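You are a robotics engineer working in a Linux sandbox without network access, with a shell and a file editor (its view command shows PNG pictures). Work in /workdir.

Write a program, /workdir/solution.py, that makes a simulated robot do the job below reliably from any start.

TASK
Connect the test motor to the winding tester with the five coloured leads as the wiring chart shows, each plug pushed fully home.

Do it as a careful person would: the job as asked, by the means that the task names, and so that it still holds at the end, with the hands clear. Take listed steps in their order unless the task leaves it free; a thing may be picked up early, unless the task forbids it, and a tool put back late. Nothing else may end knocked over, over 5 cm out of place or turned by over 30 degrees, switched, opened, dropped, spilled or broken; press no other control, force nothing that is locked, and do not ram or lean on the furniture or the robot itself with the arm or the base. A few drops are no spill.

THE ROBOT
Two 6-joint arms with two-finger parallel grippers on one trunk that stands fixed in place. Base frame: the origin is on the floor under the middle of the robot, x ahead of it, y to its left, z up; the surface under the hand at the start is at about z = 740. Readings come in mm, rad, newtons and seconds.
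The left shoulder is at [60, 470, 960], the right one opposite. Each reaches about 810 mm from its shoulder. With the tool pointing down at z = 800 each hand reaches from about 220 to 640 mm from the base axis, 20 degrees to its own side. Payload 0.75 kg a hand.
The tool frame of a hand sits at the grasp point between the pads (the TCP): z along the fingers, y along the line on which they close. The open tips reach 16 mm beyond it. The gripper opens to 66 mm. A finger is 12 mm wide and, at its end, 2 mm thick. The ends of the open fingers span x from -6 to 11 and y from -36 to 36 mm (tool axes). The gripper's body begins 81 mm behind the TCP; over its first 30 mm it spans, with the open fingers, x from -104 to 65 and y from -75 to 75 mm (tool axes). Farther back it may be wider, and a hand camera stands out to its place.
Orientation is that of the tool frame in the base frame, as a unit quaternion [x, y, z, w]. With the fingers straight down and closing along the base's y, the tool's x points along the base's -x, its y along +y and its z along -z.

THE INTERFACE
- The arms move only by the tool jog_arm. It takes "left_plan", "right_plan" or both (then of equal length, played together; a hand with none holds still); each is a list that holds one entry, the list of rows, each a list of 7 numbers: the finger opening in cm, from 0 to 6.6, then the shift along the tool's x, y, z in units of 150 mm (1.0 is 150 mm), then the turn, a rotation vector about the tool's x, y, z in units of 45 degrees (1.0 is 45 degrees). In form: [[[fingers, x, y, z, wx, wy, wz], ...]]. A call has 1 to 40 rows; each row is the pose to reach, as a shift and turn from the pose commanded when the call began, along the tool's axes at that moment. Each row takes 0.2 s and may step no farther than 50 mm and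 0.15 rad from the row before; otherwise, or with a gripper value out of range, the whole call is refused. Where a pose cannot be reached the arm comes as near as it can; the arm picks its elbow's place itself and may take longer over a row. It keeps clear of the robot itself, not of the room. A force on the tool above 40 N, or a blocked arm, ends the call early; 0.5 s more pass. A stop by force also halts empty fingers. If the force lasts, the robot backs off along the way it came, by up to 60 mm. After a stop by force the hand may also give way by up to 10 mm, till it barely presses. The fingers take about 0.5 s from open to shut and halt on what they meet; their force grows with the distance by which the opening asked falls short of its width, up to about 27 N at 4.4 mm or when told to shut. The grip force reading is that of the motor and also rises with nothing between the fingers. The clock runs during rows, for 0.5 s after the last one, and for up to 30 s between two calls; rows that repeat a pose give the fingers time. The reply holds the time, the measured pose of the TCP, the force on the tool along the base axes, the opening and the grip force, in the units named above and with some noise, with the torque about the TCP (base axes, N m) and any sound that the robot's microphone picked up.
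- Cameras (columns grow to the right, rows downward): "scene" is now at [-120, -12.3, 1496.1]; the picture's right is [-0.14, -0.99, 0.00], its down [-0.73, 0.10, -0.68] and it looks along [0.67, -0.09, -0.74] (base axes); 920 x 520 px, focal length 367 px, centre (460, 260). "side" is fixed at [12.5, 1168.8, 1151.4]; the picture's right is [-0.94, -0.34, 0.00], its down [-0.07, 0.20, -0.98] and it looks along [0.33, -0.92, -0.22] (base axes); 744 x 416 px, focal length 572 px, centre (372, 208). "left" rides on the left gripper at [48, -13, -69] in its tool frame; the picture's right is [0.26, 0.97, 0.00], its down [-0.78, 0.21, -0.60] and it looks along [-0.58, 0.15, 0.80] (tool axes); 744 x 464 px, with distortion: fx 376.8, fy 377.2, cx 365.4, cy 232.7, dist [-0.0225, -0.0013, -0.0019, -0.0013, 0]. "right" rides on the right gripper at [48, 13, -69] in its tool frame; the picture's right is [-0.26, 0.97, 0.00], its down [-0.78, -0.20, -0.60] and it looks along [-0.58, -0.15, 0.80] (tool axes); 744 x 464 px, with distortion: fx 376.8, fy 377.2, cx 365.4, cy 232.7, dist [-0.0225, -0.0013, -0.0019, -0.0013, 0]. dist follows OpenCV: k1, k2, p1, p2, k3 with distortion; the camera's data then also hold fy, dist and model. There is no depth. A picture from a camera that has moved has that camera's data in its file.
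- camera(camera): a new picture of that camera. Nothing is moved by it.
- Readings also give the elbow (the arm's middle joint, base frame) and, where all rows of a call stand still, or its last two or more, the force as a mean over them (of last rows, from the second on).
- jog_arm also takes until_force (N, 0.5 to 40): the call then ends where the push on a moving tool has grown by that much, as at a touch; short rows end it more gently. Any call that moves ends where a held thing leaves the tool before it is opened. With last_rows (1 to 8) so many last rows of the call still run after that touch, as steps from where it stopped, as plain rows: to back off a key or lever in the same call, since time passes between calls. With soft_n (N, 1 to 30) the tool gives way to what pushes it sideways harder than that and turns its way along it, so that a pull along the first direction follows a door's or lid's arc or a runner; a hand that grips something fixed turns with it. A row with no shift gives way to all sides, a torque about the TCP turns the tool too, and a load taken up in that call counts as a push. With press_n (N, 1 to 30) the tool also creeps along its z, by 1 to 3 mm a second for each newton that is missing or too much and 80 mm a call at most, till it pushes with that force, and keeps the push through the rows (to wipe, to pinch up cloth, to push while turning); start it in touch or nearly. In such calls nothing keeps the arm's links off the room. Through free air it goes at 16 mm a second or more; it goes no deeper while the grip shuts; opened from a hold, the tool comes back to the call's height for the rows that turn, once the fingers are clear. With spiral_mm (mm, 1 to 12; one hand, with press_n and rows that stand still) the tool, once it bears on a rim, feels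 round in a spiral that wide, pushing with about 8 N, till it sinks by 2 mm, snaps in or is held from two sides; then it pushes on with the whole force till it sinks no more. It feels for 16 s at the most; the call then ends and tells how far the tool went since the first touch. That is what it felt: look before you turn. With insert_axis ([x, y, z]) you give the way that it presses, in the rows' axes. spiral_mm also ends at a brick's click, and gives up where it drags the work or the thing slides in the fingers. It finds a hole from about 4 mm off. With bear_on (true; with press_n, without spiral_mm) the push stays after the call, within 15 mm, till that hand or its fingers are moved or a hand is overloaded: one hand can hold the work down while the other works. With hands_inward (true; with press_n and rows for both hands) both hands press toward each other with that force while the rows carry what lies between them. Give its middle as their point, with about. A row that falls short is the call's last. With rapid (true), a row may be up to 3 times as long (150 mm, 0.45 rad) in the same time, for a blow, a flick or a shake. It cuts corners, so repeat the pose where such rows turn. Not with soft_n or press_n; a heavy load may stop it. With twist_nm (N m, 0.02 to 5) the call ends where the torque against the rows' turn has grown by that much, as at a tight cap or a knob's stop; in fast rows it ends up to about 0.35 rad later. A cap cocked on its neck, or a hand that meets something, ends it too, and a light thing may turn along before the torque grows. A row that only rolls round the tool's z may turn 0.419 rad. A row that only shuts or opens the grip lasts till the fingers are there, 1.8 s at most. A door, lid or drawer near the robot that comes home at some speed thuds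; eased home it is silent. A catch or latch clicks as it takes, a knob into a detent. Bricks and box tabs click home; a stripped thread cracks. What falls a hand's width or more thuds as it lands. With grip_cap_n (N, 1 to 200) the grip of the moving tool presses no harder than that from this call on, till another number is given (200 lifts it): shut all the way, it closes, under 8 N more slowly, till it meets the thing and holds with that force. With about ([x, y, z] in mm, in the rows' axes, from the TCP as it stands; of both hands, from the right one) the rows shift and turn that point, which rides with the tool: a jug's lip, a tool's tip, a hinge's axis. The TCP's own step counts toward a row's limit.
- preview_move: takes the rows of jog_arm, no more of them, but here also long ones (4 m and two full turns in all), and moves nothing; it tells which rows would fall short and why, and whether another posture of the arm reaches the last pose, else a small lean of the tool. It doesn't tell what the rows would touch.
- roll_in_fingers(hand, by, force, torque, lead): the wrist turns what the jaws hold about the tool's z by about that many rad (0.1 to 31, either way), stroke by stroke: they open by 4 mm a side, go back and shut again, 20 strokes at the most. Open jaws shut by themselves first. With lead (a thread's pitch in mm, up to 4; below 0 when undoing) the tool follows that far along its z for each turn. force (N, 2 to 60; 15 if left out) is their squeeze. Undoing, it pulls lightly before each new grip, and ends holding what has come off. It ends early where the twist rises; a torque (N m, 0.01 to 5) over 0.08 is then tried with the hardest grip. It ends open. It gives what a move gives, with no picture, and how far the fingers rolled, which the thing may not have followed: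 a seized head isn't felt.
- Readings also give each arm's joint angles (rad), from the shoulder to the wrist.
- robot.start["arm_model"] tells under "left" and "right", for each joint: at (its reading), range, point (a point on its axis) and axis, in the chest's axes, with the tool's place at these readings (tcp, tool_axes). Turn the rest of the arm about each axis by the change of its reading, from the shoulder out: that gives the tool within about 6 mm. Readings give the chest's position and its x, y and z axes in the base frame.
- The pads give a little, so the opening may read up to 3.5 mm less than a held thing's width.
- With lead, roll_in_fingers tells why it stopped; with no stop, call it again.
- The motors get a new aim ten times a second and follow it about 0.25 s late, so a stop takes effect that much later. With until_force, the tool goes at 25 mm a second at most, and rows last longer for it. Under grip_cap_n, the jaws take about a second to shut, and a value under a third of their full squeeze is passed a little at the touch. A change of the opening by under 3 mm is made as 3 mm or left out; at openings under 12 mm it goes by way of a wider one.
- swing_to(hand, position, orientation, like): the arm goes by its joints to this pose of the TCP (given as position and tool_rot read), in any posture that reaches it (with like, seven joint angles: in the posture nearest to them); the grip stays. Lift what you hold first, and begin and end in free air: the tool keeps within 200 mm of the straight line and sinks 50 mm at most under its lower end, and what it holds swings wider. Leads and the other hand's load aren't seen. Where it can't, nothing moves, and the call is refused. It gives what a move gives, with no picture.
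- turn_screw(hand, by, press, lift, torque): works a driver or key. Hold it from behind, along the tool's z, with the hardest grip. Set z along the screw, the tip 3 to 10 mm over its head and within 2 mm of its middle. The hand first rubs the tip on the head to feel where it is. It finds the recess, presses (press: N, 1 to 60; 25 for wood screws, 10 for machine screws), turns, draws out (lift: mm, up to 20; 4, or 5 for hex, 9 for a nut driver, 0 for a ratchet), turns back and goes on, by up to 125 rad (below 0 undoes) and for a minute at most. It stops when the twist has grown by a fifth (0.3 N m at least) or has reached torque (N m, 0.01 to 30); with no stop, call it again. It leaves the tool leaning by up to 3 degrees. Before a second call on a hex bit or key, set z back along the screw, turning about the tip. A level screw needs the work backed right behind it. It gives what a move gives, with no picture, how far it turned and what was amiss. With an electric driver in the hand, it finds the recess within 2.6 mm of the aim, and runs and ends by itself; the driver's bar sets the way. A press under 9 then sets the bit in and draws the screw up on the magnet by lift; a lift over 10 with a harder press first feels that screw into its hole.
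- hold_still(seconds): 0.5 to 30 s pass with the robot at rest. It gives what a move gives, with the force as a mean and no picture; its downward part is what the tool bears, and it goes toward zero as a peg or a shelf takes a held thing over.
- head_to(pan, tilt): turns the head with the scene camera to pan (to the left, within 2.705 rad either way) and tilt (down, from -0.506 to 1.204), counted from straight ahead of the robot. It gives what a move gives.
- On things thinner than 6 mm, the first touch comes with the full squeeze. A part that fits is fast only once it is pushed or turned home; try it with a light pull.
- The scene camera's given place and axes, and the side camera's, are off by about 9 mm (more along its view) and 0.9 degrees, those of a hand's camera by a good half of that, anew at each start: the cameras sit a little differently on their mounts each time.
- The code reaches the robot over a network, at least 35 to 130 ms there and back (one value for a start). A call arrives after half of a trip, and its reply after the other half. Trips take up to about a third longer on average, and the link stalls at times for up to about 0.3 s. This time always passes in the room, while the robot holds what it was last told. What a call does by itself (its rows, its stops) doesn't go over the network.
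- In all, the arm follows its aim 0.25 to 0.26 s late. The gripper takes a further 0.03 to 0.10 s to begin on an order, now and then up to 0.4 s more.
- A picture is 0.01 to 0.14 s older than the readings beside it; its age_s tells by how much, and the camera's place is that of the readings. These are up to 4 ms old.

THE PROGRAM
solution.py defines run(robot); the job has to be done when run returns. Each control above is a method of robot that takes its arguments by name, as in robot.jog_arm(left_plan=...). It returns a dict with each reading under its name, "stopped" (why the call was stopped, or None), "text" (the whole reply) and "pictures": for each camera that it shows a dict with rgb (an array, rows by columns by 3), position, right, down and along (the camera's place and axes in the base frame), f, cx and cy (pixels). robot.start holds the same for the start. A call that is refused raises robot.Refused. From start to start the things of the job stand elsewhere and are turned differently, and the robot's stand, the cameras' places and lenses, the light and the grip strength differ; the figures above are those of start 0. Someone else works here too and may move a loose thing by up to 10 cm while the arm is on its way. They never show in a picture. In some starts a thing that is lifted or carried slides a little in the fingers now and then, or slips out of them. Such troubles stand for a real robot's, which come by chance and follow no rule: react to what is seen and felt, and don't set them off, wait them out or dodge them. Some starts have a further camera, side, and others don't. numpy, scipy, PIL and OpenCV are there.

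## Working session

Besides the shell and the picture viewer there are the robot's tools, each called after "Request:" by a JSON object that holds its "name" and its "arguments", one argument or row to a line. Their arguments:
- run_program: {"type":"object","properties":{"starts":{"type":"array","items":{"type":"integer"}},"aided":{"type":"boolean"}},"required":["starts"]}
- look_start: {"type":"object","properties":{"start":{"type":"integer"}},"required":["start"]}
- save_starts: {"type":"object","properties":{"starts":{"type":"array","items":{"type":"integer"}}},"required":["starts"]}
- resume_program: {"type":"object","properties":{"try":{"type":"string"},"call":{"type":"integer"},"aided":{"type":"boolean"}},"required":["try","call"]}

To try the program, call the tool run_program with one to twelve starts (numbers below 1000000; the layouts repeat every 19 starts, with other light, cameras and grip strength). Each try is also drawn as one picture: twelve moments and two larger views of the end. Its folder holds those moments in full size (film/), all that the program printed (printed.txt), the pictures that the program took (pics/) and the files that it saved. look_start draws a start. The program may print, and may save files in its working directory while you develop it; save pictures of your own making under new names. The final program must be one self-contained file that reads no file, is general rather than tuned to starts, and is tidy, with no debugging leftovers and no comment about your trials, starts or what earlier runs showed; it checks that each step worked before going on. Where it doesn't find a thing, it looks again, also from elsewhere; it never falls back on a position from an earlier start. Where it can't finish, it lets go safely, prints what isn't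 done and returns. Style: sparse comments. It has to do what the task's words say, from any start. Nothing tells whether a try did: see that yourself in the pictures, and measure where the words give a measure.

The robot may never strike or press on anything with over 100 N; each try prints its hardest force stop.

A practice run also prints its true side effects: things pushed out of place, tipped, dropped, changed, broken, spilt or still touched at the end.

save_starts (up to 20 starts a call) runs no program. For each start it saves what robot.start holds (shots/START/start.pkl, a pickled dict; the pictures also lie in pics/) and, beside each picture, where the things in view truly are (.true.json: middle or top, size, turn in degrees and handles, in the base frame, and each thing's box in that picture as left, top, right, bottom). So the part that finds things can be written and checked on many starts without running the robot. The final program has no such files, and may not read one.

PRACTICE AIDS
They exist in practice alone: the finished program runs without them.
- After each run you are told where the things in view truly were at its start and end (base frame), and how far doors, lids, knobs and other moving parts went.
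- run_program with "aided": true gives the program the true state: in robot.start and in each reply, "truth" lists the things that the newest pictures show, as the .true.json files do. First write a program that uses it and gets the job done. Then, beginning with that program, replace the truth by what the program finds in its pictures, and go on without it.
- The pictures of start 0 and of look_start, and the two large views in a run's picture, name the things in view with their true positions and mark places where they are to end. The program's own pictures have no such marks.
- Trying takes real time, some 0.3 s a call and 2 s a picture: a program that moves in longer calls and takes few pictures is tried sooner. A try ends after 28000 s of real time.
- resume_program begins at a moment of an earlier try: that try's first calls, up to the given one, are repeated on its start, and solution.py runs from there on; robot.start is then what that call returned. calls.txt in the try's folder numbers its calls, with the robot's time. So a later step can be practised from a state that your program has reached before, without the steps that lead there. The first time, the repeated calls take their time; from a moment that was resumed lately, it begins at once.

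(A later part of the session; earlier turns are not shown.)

```bash
cd /workdir && cat build.py && wc -l src/* dev/*.py && cat src/a_geom.py src/b_kin.py src/c_arm.py
```

```text
import sys,glob
parts=[open(f).read() for f in sorted(glob.glob('/workdir/src/[a-z]_*.py'))]
dev=len(sys.argv)>1
text='\n\n'.join(parts)
if dev: text+='\n\n'+open('/workdir/dev/log.py').read()+''.join(open(f).read() for f in sys.argv[2:])
else: text=''.join(l for l in text.splitlines(True) if not l.rstrip().endswith('#dev'))
open('/workdir/solution.py','w').write(text)
compile(text,'solution.py','exec')
    88 src/a_geom.py
    46 src/b_kin.py
    88 src/c_arm.py
    90 src/d_edges.py
    52 src/e_hand.py
   124 src/f_plug.py
    93 src/g_panel.py
   108 src/h_plan.py
   317 src/i_work.py
    26 src/z_run.py
     1 dev/am.py
    39 dev/base.py
    29 dev/brief.py
    24 dev/e1.py
    38 dev/e10.py
    25 dev/e2.py
    27 dev/e3.py
    26 dev/e4.py
    38 dev/e5.py
    37 dev/e6.py
    32 dev/e7.py
    27 dev/e8.py
    48 dev/e9.py
    15 dev/f1.py
    20 dev/g1.py
    40 dev/g2.py
    13 dev/g3.py
    19 dev/g4.py
    59 dev/g5.py
    25 dev/g6.py
    16 dev/k1.py
    19 dev/k2.py
    15 dev/k3.py
    12 dev/k4.py
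    12 dev/k5.py
    16 dev/k6.py
    14 dev/k7.py
    77 dev/lib.py
    33 dev/log.py
    20 dev/res.py
     8 dev/show.py
    16 dev/t1.py
    16 dev/t2.py
    24 dev/t3.py
     8 dev/t4.py
    31 dev/t5.py
    34 dev/t6.py
    20 dev/t7.py
    29 dev/tools.py
  2034 total
import numpy as np
import cv2
from scipy.optimize import least_squares
from scipy.spatial.transform import Rotation


def unit(v):
    v = np.asarray(v, float)
    return v / np.maximum(np.linalg.norm(v, axis=-1, keepdims=True), 1e-9)


def frame(position=(0, 0, 0), axes=None):
    T = np.eye(4)
    T[:3, 3] = position
    if axes is not None:
        T[:3, :3] = axes
    return T


def turn(vector):
    return frame(axes=Rotation.from_rotvec(vector).as_matrix())


def yawed(position, yaw):
    return frame(position) @ turn([0, 0, yaw])


def twist(x):
    """Pose from a shift (mm) and a rotation vector (rad)."""
    return frame(x[:3]) @ turn(x[3:6])


def untwist(T):
    return np.r_[T[:3, 3], Rotation.from_matrix(T[:3, :3]).as_rotvec()]


def inv(T):
    return frame(-T[:3, :3].T @ T[:3, 3], T[:3, :3].T)


def apply(T, points):
    return np.asarray(points, float) @ T[:3, :3].T + T[:3, 3]


def heading(T):
    return float(np.arctan2(T[1, 0], T[0, 0]))


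def wrap(angle):
    return (angle + np.pi) % (2 * np.pi) - np.pi


def lookup(image, uv):
    """Bilinear samples of an image at an array of pixel positions."""
    flat = np.asarray(uv, np.float32).reshape(-1, 2)
    count = len(flat)
    flat = np.concatenate([flat, np.zeros((-count % 1024, 2), np.float32)]).reshape(-1, 1024, 2)
    out = cv2.remap(image, flat, None, cv2.INTER_LINEAR, borderMode=cv2.BORDER_REPLICATE)
    return out.reshape(-1, *image.shape[2:])[:count].reshape(*np.shape(uv)[:-1], *image.shape[2:])


class Shot:
    """A picture and its lens."""

    def __init__(self, data):
        self.image = cv2.GaussianBlur(np.asarray(data["rgb"], np.float32), (0, 0), 0.6)
        self.height, self.width = self.image.shape[:2]
        self.focal = np.array([data["f"], data.get("fy", data["f"])], float)
        self.centre = np.array([data["cx"], data["cy"]], float)
        self.dist = np.asarray(data.get("dist", np.zeros(5)), float)
        axes = np.array([data["right"], data["down"], data["along"]], float).T
        self.pose = frame(data["position"], Rotation.from_matrix(axes).as_matrix())

    def project(self, points):
        depth = np.maximum(points[..., 2], 5.0)
        x, y = np.clip(points[..., 0] / depth, -2, 2), np.clip(points[..., 1] / depth, -2, 2)
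        k1, k2, p1, p2, k3 = self.dist
        r2 = x * x + y * y
        gain = 1 + r2 * (k1 + r2 * (k2 + r2 * k3))
        u = x * gain + 2 * p1 * x * y + p2 * (r2 + 2 * x * x)
        v = y * gain + 2 * p2 * x * y + p1 * (r2 + 2 * y * y)
        return np.stack([u, v], -1) * self.focal + self.centre

    def see(self, points):
        return self.project(apply(inv(self.pose), points))

    def inside(self, uv, margin=3):
        return ((uv >= margin) & (uv <= np.array([self.width, self.height]) - 1 - margin)).all(-1)
JOINTS = [0, 1, 3, 4, 5, 6]


class Kinematics:
    """The six moving joints of one arm."""

    def __init__(self, model, chest):
        self.zero = np.array(model["at"], float)[JOINTS]
        self.limits = np.array(model["range"], float)[JOINTS]
        self.points = apply(chest, np.array(model["point"], float)[JOINTS])
        self.axes = unit(np.array(model["axis"], float)[JOINTS] @ chest[:3, :3].T)
        tool = Rotation.from_matrix(np.array(model["tool_axes"], float).T).as_matrix()
        self.home = chest @ frame(model["tcp"], tool)

    def chain(self, q):
        """Tool pose, and a point and the axis of each joint."""
        turns = Rotation.from_rotvec(self.axes * (q - self.zero)[:, None]).as_matrix()
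        R, p = np.eye(3), np.zeros(3)
        points, axes = np.zeros((6, 3)), np.zeros((6, 3))
        for j in range(6):
            points[j], axes[j] = R @ self.points[j] + p, R @ self.axes[j]
            R = R @ turns[j]
            p = points[j] - R @ self.points[j]
        return frame(p, R) @ self.home, points, axes

    def pose(self, q):
        return self.chain(q)[0]

    def jacobian(self, q):
        T, points, axes = self.chain(q)
        return T, np.vstack([np.cross(axes, T[:3, 3] - points).T, axes.T])

    def solve(self, goal, q, rounds=30):
        """Joints for a pose, found from q onward, and how far they miss it (mm)."""
        q = np.array(q, float)
        weight = np.array([1, 1, 1, 200, 200, 200.0])
        for _ in range(rounds):
            T, J = self.jacobian(q)
            spin = Rotation.from_matrix(goal[:3, :3] @ T[:3, :3].T).as_rotvec()
            miss = np.r_[goal[:3, 3] - T[:3, 3], spin] * weight
            if np.linalg.norm(miss) < 0.01:
                break
            J = J * weight[:, None]
            step = np.linalg.solve(J.T @ J + 4 * np.eye(6), J.T @ miss)
            q = np.clip(q + step / max(1, np.abs(step).max() / 0.4), *self.limits.T)
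        return q, float(np.linalg.norm(miss))
DEAD_BAND = np.array([5.8, 12.8, 8.0, 2.0, 2.0, 2.0]) / 1000
STIFFNESS = np.array([75.0, 270.0, 270.0, 60.0, 110.0, 30.0]) * 1000


def attitude(yaw, pitch, roll=0.0):
    """Tool axes with the camera ahead: fingers down, leaning forward by pitch, rolled about the heading."""
    return Rotation.from_euler("ZXY", [yaw, roll, -pitch]).as_matrix() @ np.diag([1.0, -1, -1])


class Arm:
    """Moves one arm to poses as it reads them, making up for its soft, sticky joints."""

    def __init__(self, robot, side):
        self.robot, self.side = robot, side
        self.sign = 1 if side == "left" else -1
        axes = Rotation.from_matrix(np.array(robot.start["chest axes"]).T).as_matrix()
        self.kin = Kinematics(robot.start["arm_model"][side], frame(robot.start["chest position"], axes))
        self.read(robot.start)
        self.opening = min(self.gap, 66.0)
        self.aim = self.q.copy()
        self.sag = np.zeros(6)

    def read(self, reply):
        def get(name):
            return np.array(reply[f"{self.side}_{name}"], float)

        joints = get("joint angles")[JOINTS]
        T, J = self.kin.jacobian(joints)
        spin = Rotation.from_quat(get("tool_rot")) * Rotation.from_matrix(T[:3, :3].T)
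        weight = 1 / np.repeat([0.12, 0.001], 3)
        miss = np.r_[get("position") - T[:3, 3], spin.as_rotvec()] * weight
        A = np.vstack([J * weight[:, None], np.eye(6) / 0.0008])
        self.q = joints + np.linalg.lstsq(A, np.r_[miss, np.zeros(6)], rcond=None)[0]
        self.pose = self.kin.pose(self.q)
        self.force = get("mean force" if f"{self.side}_mean force" in reply else "wrist_force")
        self.gap = float(get("finger_gap"))
        self.reply = reply

    def send(self, aims, **options):
        """Play joint aims as rows; False if the call was stopped."""
        back = inv(self.kin.pose(self.aim))
        rows = []
        for q in aims:
            x = untwist(back @ self.kin.pose(q))
            rows.append([self.opening / 10, *(x[:3] / 150).tolist(), *(x[3:] / (np.pi / 4)).tolist()])
        self.read(self.robot.jog_arm(**{f"{self.side}_plan": [rows]}, **options))
        done = self.reply["stopped"] is None
        self.aim = np.array(aims[-1] if done else self.q)
        return done

    def steps(self, start, end, pace):
        """Joint aims from start to end, close enough together to be rows."""
        poses = [self.kin.pose(q) for q in np.linspace(start, end, 7)]
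        moves = np.array([untwist(inv(a) @ b) for a, b in zip(poses, poses[1:])])
        size = max(np.linalg.norm(moves[:, :3], axis=1).max() / pace, np.linalg.norm(moves[:, 3:], axis=1).max() / 0.13)
        return list(np.linspace(start, end, int(6 * size) + 2)[1:])

    def lead(self, q, travel):
        """The aim under which the joints come to rest at q after sliding that way."""
        lag = np.where(np.abs(travel) > 0.0009, DEAD_BAND * np.sign(travel), self.aim - self.sag - q)
        return q + self.sag + np.clip(lag, -DEAD_BAND, DEAD_BAND)

    def follow(self, waypoints, pace=40.0, hold=0):
        """Go through free air by these joint positions, and learn where the dead band lies."""
        before = ([self.q] + list(waypoints))[-2]
        corners = [self.aim] + [q + self.sag for q in waypoints[:-1]]
        corners.append(self.lead(waypoints[-1], waypoints[-1] - before))
        aims = [q for a, b in zip(corners, corners[1:]) for q in self.steps(a, b, pace)]
        aims += aims[-1:] * hold
        for k in range(0, len(aims), 20):
            if not self.send(aims[k:k + 20]):
                return False
        lag, moved = self.aim - self.q, self.q - before
        gain = np.where(np.abs(moved) > 0.003, 0.6, 0.0)
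        self.sag += gain * (lag - DEAD_BAND * np.sign(moved) - self.sag)
        self.sag = np.clip(self.sag, lag - DEAD_BAND - 0.002, lag + DEAD_BAND + 0.002)
        self.sag[3:] *= 0.5
        return True

    def move(self, *poses, **options):
        waypoints = [self.q]
        for T in poses:
            waypoints.append(self.kin.solve(T, waypoints[-1])[0])
        return self.follow(waypoints[1:], **options)

    def grip(self, opening):
        self.opening = opening
        return self.send([self.aim] * 3)
```

```bash
cd /workdir && cat src/d_edges.py src/e_hand.py src/f_plug.py
```

```text
def outline(corners, spacing):
    """Points and tangents along straight edges, given as pairs of ends."""
    points, tangents = [], []
    for a, b in np.asarray(corners, float):
        count = max(1, int(round(np.linalg.norm(b - a) / spacing)))
        points.append(a + np.outer((np.arange(count) + 0.5) / count, b - a))
        tangents.append(np.tile(unit(b - a), (count, 1)))
    return np.vstack(points), np.vstack(tangents)


def find_edges(shot, uv, normal, reach, want):
    """Offset (px) and strength of the best edge along each normal.

    want is the expected step in log colour along the normal; a zero row accepts any step."""
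    steps = np.arange(-reach - 1.5, reach + 1.6, 0.5)
    along = normal[:, None, None, ::-1] * [1, -1] * np.array([-1.5, 0, 1.5])[:, None]
    profile = lookup(shot.image, uv[:, None, None] + steps[:, None, None] * normal[:, None, None] + along).mean(2)
    slope = profile[:, 4:] - profile[:, :-4]
    slope /= np.percentile(profile, 50, axis=1, keepdims=True) * 0.5 + np.percentile(profile, 90, axis=1, keepdims=True) * 0.5 + 8
    signed = np.einsum("nsc,nc->ns", slope, unit(want))
    strength = np.where(want.any(1)[:, None], signed, np.linalg.norm(slope, axis=2))
    left, middle, right = strength[:, :-2], strength[:, 1:-1], strength[:, 2:]
    steps = steps[3:-3]
    merit = np.where((middle >= left) & (middle > right), middle, 0) * np.exp(-0.5 * (steps / reach) ** 2)
    pick = np.arange(len(uv)), merit.argmax(1)
    bend = np.maximum(2 * middle - left - right, 1e-6)[pick]
    offset = steps[pick[1]] + np.clip(0.25 * (right - left)[pick] / bend, -0.25, 0.25)
    return offset, np.where(merit[pick] > 0, middle[pick], 0)


def edge_normals(shot, pose, points, tangents):
    uv = shot.project(apply(pose, points))
    return uv, unit(shot.project(apply(pose, points + 0.1 * tangents)) - uv)[:, ::-1] * [1, -1]


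def lattice(*axes):
    """All combinations of the given shifts and turns; each axis is (half width, count) or None."""
    lines = [np.linspace(-a[0], a[0], a[1]) if a else [0.0] for a in axes + (None,) * (6 - len(axes))]
    return np.stack(np.meshgrid(*lines), -1).reshape(-1, 6)


def nudge(shot, model, pose, offsets, across, hidden=None):
    """The pose, of those at these offsets, where the model's outline lies best on the picture."""
    points, tangents, want, weight = model(inv(pose)[:3, 3])
    pick = np.flatnonzero(want.any(1))
    pick = pick[::1 + len(pick) // 90]
    points, want, weight = points[pick], unit(want[pick]), weight[pick]
    normal = edge_normals(shot, pose, points, tangents[pick])[1] * across
    uv = shot.project(apply(pose, points + offsets[:, None, :3] + np.cross(offsets[:, None, 3:], points)))
    outer, inner = lookup(shot.image, uv + normal), lookup(shot.image, uv - normal)
    step = np.clip((((outer - inner) / (0.5 * (outer + inner) + 8)) * want).sum(2), -0.2, 0.5) * shot.inside(uv)
    if hidden is not None:
        step = np.where(lookup(hidden, uv) > 0, 0.1, step)
    return pose @ twist(offsets[(step @ weight).argmax()])


class Fit:
    """A model's pose in a camera, drawn to the edges in a picture from a guess with known spread.

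    model(eye) gives the points, tangents, expected colour steps and weights of the edges seen from eye."""

    def __init__(self, shot, model, guess, spread, reaches, hidden=None, start=None):
        spread = np.asarray(spread, float)
        trust = np.linalg.inv(spread if spread.ndim == 2 else np.diag(spread ** 2))
        self.pose = guess if start is None else start
        self.spread, self.share, self.count = np.linalg.inv(trust), 0.0, 0
        for reach in reaches:
            points, tangents, want, weight = model(inv(self.pose)[:3, 3])
            uv, normal = edge_normals(shot, self.pose, points, tangents)
            keep = shot.inside(uv, reach + 3)
            if hidden is not None:
                keep &= lookup(hidden, uv) == 0
            if keep.sum() < 8:
                return
            points, want, weight, uv, normal = points[keep], want[keep], weight[keep], uv[keep], normal[keep]
            offset, strength = find_edges(shot, uv, normal, reach, want)
            target = uv + offset[:, None] * normal
            weight = weight * np.clip((strength - 0.03) / 0.2, 0, 1)
            for width in np.geomspace(0.6 * reach, max(0.6, 0.2 * reach), 4):
                seen = apply(self.pose, points)
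                miss = ((target - shot.project(seen)) * normal).sum(1)
                pull = normal * shot.focal / seen[:, 2:]
                pull = np.c_[pull, -(pull * seen[:, :2]).sum(1) / seen[:, 2]] @ self.pose[:3, :3]
                J = np.c_[pull, np.cross(points, pull)]
                w = weight / (1 + (miss / width) ** 2) ** 2 / (1.5 * width) ** 2
                self.spread = np.linalg.inv(J.T @ (w[:, None] * J) + trust)
                self.pose = self.pose @ twist(self.spread @ (J.T @ (w * miss) - trust @ untwist(inv(guess) @ self.pose)))
            self.points, self.target, self.miss = points, target, miss
            self.good = (np.abs(miss) < 1.2) & (strength > 0.08)
            self.share, self.count = float(self.good.mean()), int(self.good.sum())
# One finger in tool axes, y counted from half the opening: the edges of its end, and hulls of its blade and shoulder.
FINGER_EDGES = [[(5, 1.8, 16), (10, 12.3, -8)], [(-4.8, 0, 16), (5, 0, 16)], [(-13, 2.1, -8), (-4.8, 0, 16)]]
FINGER_HULLS = [
    [(5, 0, 16), (5, 1.8, 16), (-4.8, 0, 16), (-4.8, 1.8, 16), (15.2, 5.8, -37), (15.8, 24.5, -37), (-30, 7, -56), (-30, 30, -56)],
    [(x, y, z) for x, z in ((15, -37), (21, -41), (26, -47), (27.5, -55), (24, -66), (0, -66)) for y in (6.5, 26)],
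]


class Eye:
    """A hand's camera, placed on the hand by where it sees the fingertips."""

    def __init__(self, arm):
        self.arm = arm
        self.mount, self.share = None, 0.0

    def look(self):
        return self.adopt(self.arm.robot.camera(camera=self.arm.side)["pictures"][self.arm.side])

    def adopt(self, picture):
        shot = Shot(picture)
        if self.share < 0.97 and self.arm.gap > 24:
            self.calibrate(shot)
        shot.pose = self.arm.pose @ self.mount
        shot.fingers = self.fingers(shot)
        return shot

    def finger_points(self, points):
        points = np.asarray(points, float) + [0, self.arm.gap / 2, 0]
        return points, points * [1, -1, 1]

    def calibrate(self, shot):
        near, far = self.finger_points(FINGER_EDGES)
        points, tangents = outline(np.vstack([near, far[:, ::-1]]), 1.5)

        def model(eye):
            return points, tangents, np.ones((len(points), 3)), np.ones(len(points))

        given = inv(shot.pose) @ self.arm.pose
        start = nudge(shot, model, given, lattice((22, 21), (16, 15), (22, 21)), 9)
        start = nudge(shot, model, start, lattice((5, 15), (3, 9), (6, 17)), 3)
        fit = Fit(shot, model, given, [8, 8, 8, 0.008, 0.008, 0.008], (6, 4, 3), start=start)
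        if fit.share >= self.share:
            self.mount, self.share = inv(fit.pose), fit.share

    def fingers(self, shot):
        mask = np.zeros((shot.height, shot.width), np.uint8)
        for hull in FINGER_HULLS:
            for points in self.finger_points(hull):
                seen = apply(inv(self.mount), points)
                uv = seen[:, :2] / np.maximum(seen[:, 2:], 3) * shot.focal + shot.centre
                cv2.fillConvexPoly(mask, cv2.convexHull(np.round(uv).astype(np.int32)), 255)
        return cv2.dilate(mask, np.ones((7, 7), np.uint8))
# A plug's frame lies in the front face of its six-sided body, x along the pin.
PIN, BODY, RELIEF, RADIUS = 18.0, 36.0, 11.0, 8.0
TABLE, LYING = 740.0, 746.9
# Each colour against the bench's green: log red/green and log blue/green.
TINTS = {"red": (1.3, 0.1), "yellow": (0.45, -1.1), "blue": (-0.2, 0.8), "green": (-0.6, -0.4), "black": None}
STEPS = {"red": (-0.8, 0.45, 0.35), "yellow": (-0.5, -0.2, 0.8), "blue": (0.45, 0.45, -0.75),
         "green": (0.7, -0.6, 0.4), "black": (0.2, 0.9, 0.35)}


def colour_maps(shot):
    """How much each pixel looks like each lead's colour, or like anything else but the bench, from 0 to 1."""
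    if not hasattr(shot, "maps"):
        logs = np.log(shot.image + 5)
        tint = logs[..., ::2] - logs[..., 1:2]
        bench = (tint[..., 0] < -0.07) & (tint[..., 0] > -0.45) & (np.abs(tint[..., 1] + 0.12) < 0.2) & (shot.fingers == 0)
        bench &= logs[..., 1] > np.log(60)
        tint -= np.median(tint[bench], axis=0) if bench.sum() > 2000 else np.array([-0.2, -0.12], np.float32)
        small = cv2.resize(logs[..., 1], None, fx=0.125, fy=0.125, interpolation=cv2.INTER_AREA)
        level = np.median(logs[..., 1][bench]) if bench.sum() > 2000 else np.log(125)
        around = np.minimum(cv2.morphologyEx(small, cv2.MORPH_CLOSE, np.ones((11, 11))), level + 0.2)
        shade = cv2.resize(around, (shot.width, shot.height)) - logs[..., 1]
        shot.maps = {"other": np.clip((np.linalg.norm(cv2.blur(tint, (3, 3)), axis=2) - 0.14) / 0.06, 0, 1)}
        for name, way in TINTS.items():
            if way is None:
                grey = np.clip(1.6 - np.linalg.norm(tint - [0.2, 0.14], axis=2) / 0.15, 0, 1)
                value = np.clip((shade - 0.35) / 0.3, 0, 1) * grey
            else:
                along, across = np.moveaxis(tint @ (np.array([way, (way[1], -way[0])]).T / np.dot(way, way)), 2, 0)
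                value = np.clip((along - 1.2 * np.abs(across) - 0.2) / 0.25, 0, 1)
            shot.maps[name] = (value * (shot.fingers == 0)).astype(np.float32)
    return shot.maps


def patch(us, vs):
    return np.array([(u, v, 0.0) for u in us for v in vs])


SHAPE = [(patch(np.linspace(-33, -3, 7), (-5.5, -2, 2, 5.5)), 0.8), (patch((-39, -42, -45), (0,)), 0.1),
         (patch((-49, -53), (0,)), 0.1), (patch(np.linspace(-33, -3, 7), (-11, 11)), -0.6),
         (patch((3, 6), (-6, -3, 3, 6)), -0.3), (patch((-41, -46), (-8, 8)), -0.3)]


def spot_plug(shot, colour, centre, reach, hidden):
    """The best match to a plug lying on the bench within reach of a place: score and pose."""
    seen = colour_maps(shot)[colour] * (hidden == 0)
    grid = np.mgrid[-reach:reach:1.5, -reach:reach:1.5].transpose(1, 2, 0) + centre[:2]
    uv = shot.see(np.dstack([grid, np.full(grid.shape[:2], centre[2] + 2)]))
    ground = lookup(seen, uv) * shot.inside(uv, 0)
    thick = cv2.blur(ground, (7, 7))
    places = np.argwhere((thick > 0.6) & (thick >= cv2.dilate(thick, np.ones((3, 3))) - 0.15))
    if len(places) == 0:
        return 0.0, None
    places = places[np.argsort(-cv2.blur(ground, (13, 13))[tuple(places.T)], kind="stable")]
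    places = places[::1 + len(places) // 1500]
    points = np.vstack([p for p, _ in SHAPE]) + [BODY / 2, 0, 0]
    weights = np.concatenate([np.full(len(p), w / len(p)) for p, w in SHAPE])
    best = 0.0, None
    for yaw in np.radians(np.arange(-180, 180, 6)):
        score = lookup(ground, (places[:, None] + apply(turn([0, 0, yaw]), points)[:, :2] / 1.5)[..., ::-1]) @ weights
        if score.max() > best[0]:
            best = float(score.max()), yawed([*grid[tuple(places[score.argmax()])], centre[2]], yaw) @ frame([BODY / 2, 0, 0])
    return best


def plug_edges(colour):
    """The edge model of a plug of that colour."""
    angles = np.radians(np.arange(0, 360, 60))
    corners = RADIUS * np.c_[np.zeros(6), np.cos(angles), np.sin(angles)]
    faces = unit(corners + np.roll(corners, -1, 0))
    x = np.array([1.0, 0, 0])

    def model(eye):
        facing = faces @ eye > RADIUS * 0.87
        side = unit(np.cross(x, eye))
        parts = []

        def add(a, b, outward, want, weight, clear=0.0):
            points, tangents = outline([(a, b)], 1.3)
            tangents *= np.sign(np.cross(tangents, points - eye) @ outward)[:, None]
            keep = np.abs(points @ side) >= clear
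            parts.append(np.c_[points, tangents, np.tile([*want, weight], (len(points), 1))][keep])

        for k in range(6):
            a, b = corners[k], corners[(k + 1) % 6]
            if facing[k] != facing[k - 1]:
                add(a - 1.5 * x, a - (BODY - 1.5) * x, a, STEPS[colour], 1.0)
            elif facing[k] and abs(a @ side) < 6:
                add(a - 1.5 * x, a - (BODY - 1.5) * x, side, (0, 0, 0), 0.7)
            for end, way, clear in ((0.0, 1, 2.8), (-BODY, -1, 5.5)):
                if facing[k] != (way * (eye[0] - end) > 0):
                    add(0.9 * a + 0.1 * b + end * x, 0.1 * a + 0.9 * b + end * x, way * x, STEPS[colour], 2.0, clear)
        for s in (side, -side):
            add(1.8 * s + 2 * x, 1.8 * s + (PIN - 4) * x, s, (0, 0, 0), 0.1)
            add(4.1 * s - (BODY + 3) * x, 3.1 * s - (BODY + RELIEF - 1) * x, s, STEPS[colour], 0.4)
        add(PIN * x - 0.7 * side, PIN * x + 0.7 * side, x, (0, 0, 0), 1.5)
        rows = np.vstack(parts)
        return rows[:, :3], rows[:, 3:6], rows[:, 6:9], rows[:, 9]

    return model


def fit_lying(shot, colour, pose):
    """Refine the pose of a plug that was spotted on the bench."""
    model, guess = plug_edges(colour), inv(shot.pose) @ pose
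    start = nudge(shot, model, guess, lattice((6, 11), (5, 13), (8, 5), None, None, (0.12, 7)), 2, shot.fingers)
    return Fit(shot, model, guess, [5, 5, 10, 0.08, 0.08, 0.1], (4, 3, 2.5), shot.fingers, start)


def tinted(shot, colour, pose):
    """How far the body of a plug at this pose in the camera shows its colour."""
    uv = shot.project(apply(pose, SHAPE[0][0] * [1, 0.8, 1]))
    seen = shot.inside(uv) & (lookup(shot.fingers, uv) == 0)
    return float(lookup(colour_maps(shot)[colour], uv)[seen].sum() / max(seen.sum(), 8))


def fit_held(shot, colour, guess, slack):
    """Fit a plug in the fingers near a pose in the camera; slack 1 allows for creep, 3 for a slip."""
    model, start = plug_edges(colour), guess
    if slack > 1:
        start = nudge(shot, model, start, lattice((4 * slack, 17), (1.5, 3), (1.5 * slack, 3), (0.52, 3), (0.08 * slack, 5), (0.05, 3)), 3, shot.fingers)
    start = nudge(shot, model, start, lattice((2, 9), (1, 5), None, None, None, (0.03, 3)), 2, shot.fingers)
    fits = [Fit(shot, model, guess @ turn([roll, 0, 0]), [2 * slack, 1.5, slack, 0.15, 0.03 * slack, 0.04], (3, 2.5, 2.5), shot.fingers, start @ turn([roll, 0, 0]))
            for roll in (0, -0.35, 0.35)]
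    return max(fits, key=lambda fit: fit.share + 0.05 * (fit is fits[0]))
```

```bash
cd /workdir && cat src/g_panel.py src/h_plan.py
```

```text
# A panel's frame lies in its middle socket, x into the box and z up. Sockets are named from left to right.
SOCKET_HEIGHT, PITCH = 781.0, 40.0
TESTER = {"name": "tester", "sockets": ("L1", "L2", "L3", "T", "E"), "disc": 10.55, "face": (118.9, -40.3, 33.85),
          "steps": np.array([(0.2, 1, 1), (0, 0.15, 1), (1, 0.7, 0.2), (1, 1, 1), (1, 0.35, 0.8)]), "bench": (-1, -0.3, -0.7),
          "solids": [((0, -120, -60), (170, 120, 35)), ((95, -120, 0), (170, 120, 84))]}
MOTOR = {"name": "motor", "sockets": ("V", "U", "PE", "W", "PTC"), "disc": 10.7, "face": (108.4, -40.0, 33.6),
         "steps": -np.ones((5, 3)), "bench": (0.6, 1, 0.7),
         "solids": [((0, -110, -60), (50, 110, 35)), ((45, -125, -60), (180, 115, 100))]}
SOCKET_Y = PITCH * np.arange(2.0, -3, -1)


def ring(radius, count):
    angles = (np.arange(count) + 0.5) * 2 * np.pi / count
    return radius * np.c_[np.zeros(count), np.cos(angles), np.sin(angles)]


def spot_panel(shot, kind, guess, reach, step):
    """The best match to the row of five socket discs within reach (x, y, yaw) of a guess: score and pose."""
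    grid = np.mgrid[-reach[0] - 90 * reach[2]:reach[0] + 90 * reach[2]:step, -reach[1] - 90:reach[1] + 90:step]
    places = np.dstack([*grid, np.zeros(grid.shape[1:])])[:, :, None]
    logs = np.log(shot.image + 8)
    view = inv(shot.pose) @ guess
    uv = shot.project(apply(view, places + ring(14.5, 8)))
    change = lookup(logs, uv) - lookup(logs, shot.project(apply(view, places + ring(7, 8))))
    seen = shot.inside(uv).all(2)
    discs = []
    for want in unit(kind["steps"]):
        along = change @ want
        along -= 0.7 * np.linalg.norm(change - along[..., None] * want, axis=-1)
        discs.append((np.clip(along, -0.3, 0.6).mean(2) / 0.6 * seen).astype(np.float32))
    cells = np.mgrid[:places.shape[0], :places.shape[1]].transpose(1, 2, 0).astype(np.float32)
    best, eye = (0.0, None), inv(view)[:3, 3]
    for yaw in np.arange(-reach[2], reach[2], step / 85):
        for scale in (0.92, 0.96, 1.0, 1.04, 1.08):
            way = np.array([-np.sin(yaw), np.cos(yaw)]) * scale / step
            score = sum(lookup(disc, (cells + y * way)[..., ::-1]) for disc, y in zip(discs, SOCKET_Y)) / 5
            if score.max() > best[0]:
                place = places.reshape(-1, 3)[score.argmax()]
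                best = float(score.max()), guess @ yawed(place + (eye - place) * (1 - 1 / scale) * (eye[2] < 400), yaw)
    return best


def panel_edges(kind):
    """The edge model of a panel: the rims of its discs and the outline of its face."""
    rows = []
    for y, want in zip(SOCKET_Y, kind["steps"]):
        rim = ring(kind["disc"], 40)
        rows.append(np.c_[rim + [0, y, 0], unit(np.cross([1, 0, 0], rim)), np.tile([*want, 1.0], (len(rim), 1))])
    half, low, top = kind["face"]
    for ends, want, weight in (([(0, 8 - half, low), (0, half - 8, low)], kind["bench"], 0.4),
                               ([(0, half - 8, top), (0, 8 - half, top)], (0, 0, 0), 0.1)):
        points, tangents = outline([ends], 4)
        rows.append(np.c_[points, tangents, np.tile([*want, weight], (len(points), 1))])
    rows = np.vstack(rows)
    return lambda eye: (rows[:, :3], rows[:, 3:6], rows[:, 6:9], rows[:, 9])


def veil(shot, solids):
    """Mask of the fingers and of these boxes, each a pose with its lowest and highest corner."""
    mask = shot.fingers.copy()
    for pose, low, high in solids:
        seen = apply(inv(shot.pose) @ pose, np.stack(np.meshgrid(*zip(low, high)), -1).reshape(-1, 3))
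        if seen[:, 2].min() > 10:
            cv2.fillConvexPoly(mask, cv2.convexHull(np.round(shot.project(seen)).astype(np.int32)), 255)
    return mask


class Panel:
    """A box with five sockets, and the plugs that are home in it."""

    def __init__(self, kind):
        self.kind, self.name, self.edges = kind, kind["name"], panel_edges(kind)
        self.pose, self.home = None, {}

    def socket(self, name):
        return frame([0, SOCKET_Y[self.kind["sockets"].index(name)], 0])

    def plugs(self, pose=None):
        pose = self.pose if pose is None else pose
        return [(pose @ self.socket(name), low, high) for name in self.home.values()
                for low, high in (((-BODY, -8, -8), (0, 8, 8)), ((-70, -4, -8), (-BODY, 4, 4)))]

    def solids(self):
        return [(self.pose, low, high) for low, high in self.kind["solids"]] + self.plugs()

    def track(self, shot, pose, slack, hidden=()):
        """Fit the panel near a pose that may be off by slack (mm)."""
        mask, guess = veil(shot, self.plugs(pose) + list(hidden)), inv(shot.pose) @ pose
        start = guess
        for size in (slack, 1.5):
            offsets = lattice((size, 13), (size, 9), (size * (size > 4), 3), (min(0.008 * size, 0.04), 3), None, (min(0.008 * size, 0.04), 5))
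            start = nudge(shot, self.edges, start, offsets, 2.5, mask)
        return Fit(shot, self.edges, guess, np.repeat([slack, 0.006 * slack], 3), (4, 3, 3), mask, start)
LEAN = np.radians(32)
SEED = np.array([0.6, 0.3, 1.3, -0.5, 1.0, -1.8])


def up(height):
    return frame([0, 0, height])


def level(pose):
    return yawed(pose[:3, 3], heading(pose))


def middle(plug):
    return apply(plug, [-BODY / 2, 0, 0])


def hull(opening):
    """Points on the outside of a hand, in tool axes: fingers, rail, camera and the block behind."""
    points = []
    for back in np.linspace(0, 97, 15):
        for x in np.linspace(-4.8 - 0.35 * back, min(5 + 0.33 * back, 28), 2 + int(back / 12)):
            points += [(x, side * (opening / 2 + 1.8 + 0.43 * back), 16 - back) for side in (1, -1)]
    for xs, half, zs in (((-40, 28), 75, (-81, -111)), ((30, 65), 35, (-69, -111)), ((-104, -40), 24, (-84, -135))):
        points += [(x, y, z) for x in np.linspace(*xs, 6) for y in np.linspace(-half, half, 1 + half // 6) for z in zs]
    return np.array(points)


def clearance(points, solids):
    gaps = [np.inf]
    for pose, low, high in solids:
        local = apply(inv(pose), points)
        gaps.append(np.linalg.norm(np.maximum(np.maximum(low - local, local - high), 0), axis=1).min())
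    return min(gaps)


def posture(kin, pose):
    """Joints that reach a pose well inside their ranges with the wrist bent the usual way, or None."""
    for spin in (0, 2.0, 4.0):
        q, miss = kin.solve(pose, SEED + [0, 0, 0, 0, 0, spin], 40)
        room = np.minimum(q - kin.limits[:, 0], kin.limits[:, 1] - q)
        if miss < 0.5 and room.min() > 0.06 and q[4] > 0.2 and abs(q[3]) < 2.2:
            return q
    return None


class Grasp:
    """A way to take a lying plug: the tool's pose in the plug's frame, and the opening."""

    def __init__(self, opening=30.0, offset=0.0, lean=LEAN, roll=0.0, yaw=0.0, lift=0.0):
        axes = attitude(yaw, lean, roll)
        lowest = min(axes[2] @ [x, y, 16] for x in (-4.8, 5) for y in (opening / 2 + 1, -opening / 2 - 1))
        depth = (LYING - TABLE - lift + lowest) / axes[2, 2]
        self.pose = frame([-15.3, offset, 0] - axes[:, 2] * depth, axes)
        self.opening = opening
        self.points = apply(self.pose, hull(opening))
        self.way = unit(axes @ (axes[2] * [1, 0, 1]))

    def at(self, plug, height=0.0):
        """The tool's pose that far above a plug, which stays between the fingers."""
        return plug @ frame(height * self.way) @ self.pose


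FIRM = Grasp()


class Ground:
    """What lies around a plug, in the plug's frame, from one picture."""

    def __init__(self, shot, colour, plug):
        maps = colour_maps(shot)
        own = cv2.dilate(maps[colour], np.ones((7, 7))) > 0.3
        self.layers = {name: layer for name, layer in maps.items() if name not in (colour, "other")}
        self.layers["other"] = (maps["other"] * ~own).astype(np.float32)
        self.busy = cv2.blur(np.maximum.reduce([*self.layers.values(), (shot.fingers > 0).astype(np.float32)]), (3, 3))
        self.shot, self.plug = shot, plug

    def sample(self, points, layer=None):
        uv = self.shot.see(apply(self.plug, np.asarray(points) - [0, 0, 3]))
        return np.where(self.shot.inside(uv), lookup(self.busy if layer is None else self.layers[layer], uv), layer is None)

    def room(self):
        """Free width from the plug's axis to its left and right, where the fingers go."""
        widths = np.arange(9.5, 22)
        taken = [self.sample([patch(np.arange(-25, -7, 2), [side * w]) for w in widths]) for side in (1, -1)]
        return [np.append(widths[(t > 0.6).sum(1) >= 2], 22.0)[0] for t in taken]

    def straddle(self):
        """Opening and sideways offset that keep the fingers off the neighbours."""
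        left, right = np.clip(np.array(self.room()) - 4.5, 10.5, 15)
        return left + right, (left - right) / 2

    def neighbour(self):
        """The colour that crowds the plug most."""
        points = patch(np.arange(-30, -2, 2), np.arange(-14, 15, 2))
        return max(TINTS, key=lambda name: self.sample(points, name).sum() if name in self.layers else -1)

    def places(self, sign):
        """Poses nearby where the plug might be laid, the most promising first."""
        moves = lattice((80, 17), (80, 17))[:, :3]
        needs = np.vstack([patch(np.arange(-44, 16, 4), (-7, 0, 7)), patch(np.arange(-28, -3, 4), (-19, -15, -11, 11, 15, 19))])
        options = []
        for yaw in sign * np.radians(np.arange(10, 111, 10)):
            swing = wrap(yaw - heading(self.plug))
            pivot = frame([-BODY / 2, 0, 0]) @ turn([0, 0, swing]) @ frame([BODY / 2, 0, 0])
            clutter = self.sample(moves[:, None] + apply(pivot, needs)).sum(1)
            cost = 12 * clutter + np.linalg.norm(moves, axis=1) + np.maximum(moves[:, 0], 0) + 30 * abs(swing)
            options += [(cost[k], self.plug @ frame(moves[k]) @ pivot) for k in np.argsort(cost)[:120]]
        return [pose for _, pose in sorted(options, key=lambda option: option[0]) if pose[0, 3] > 280]
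```

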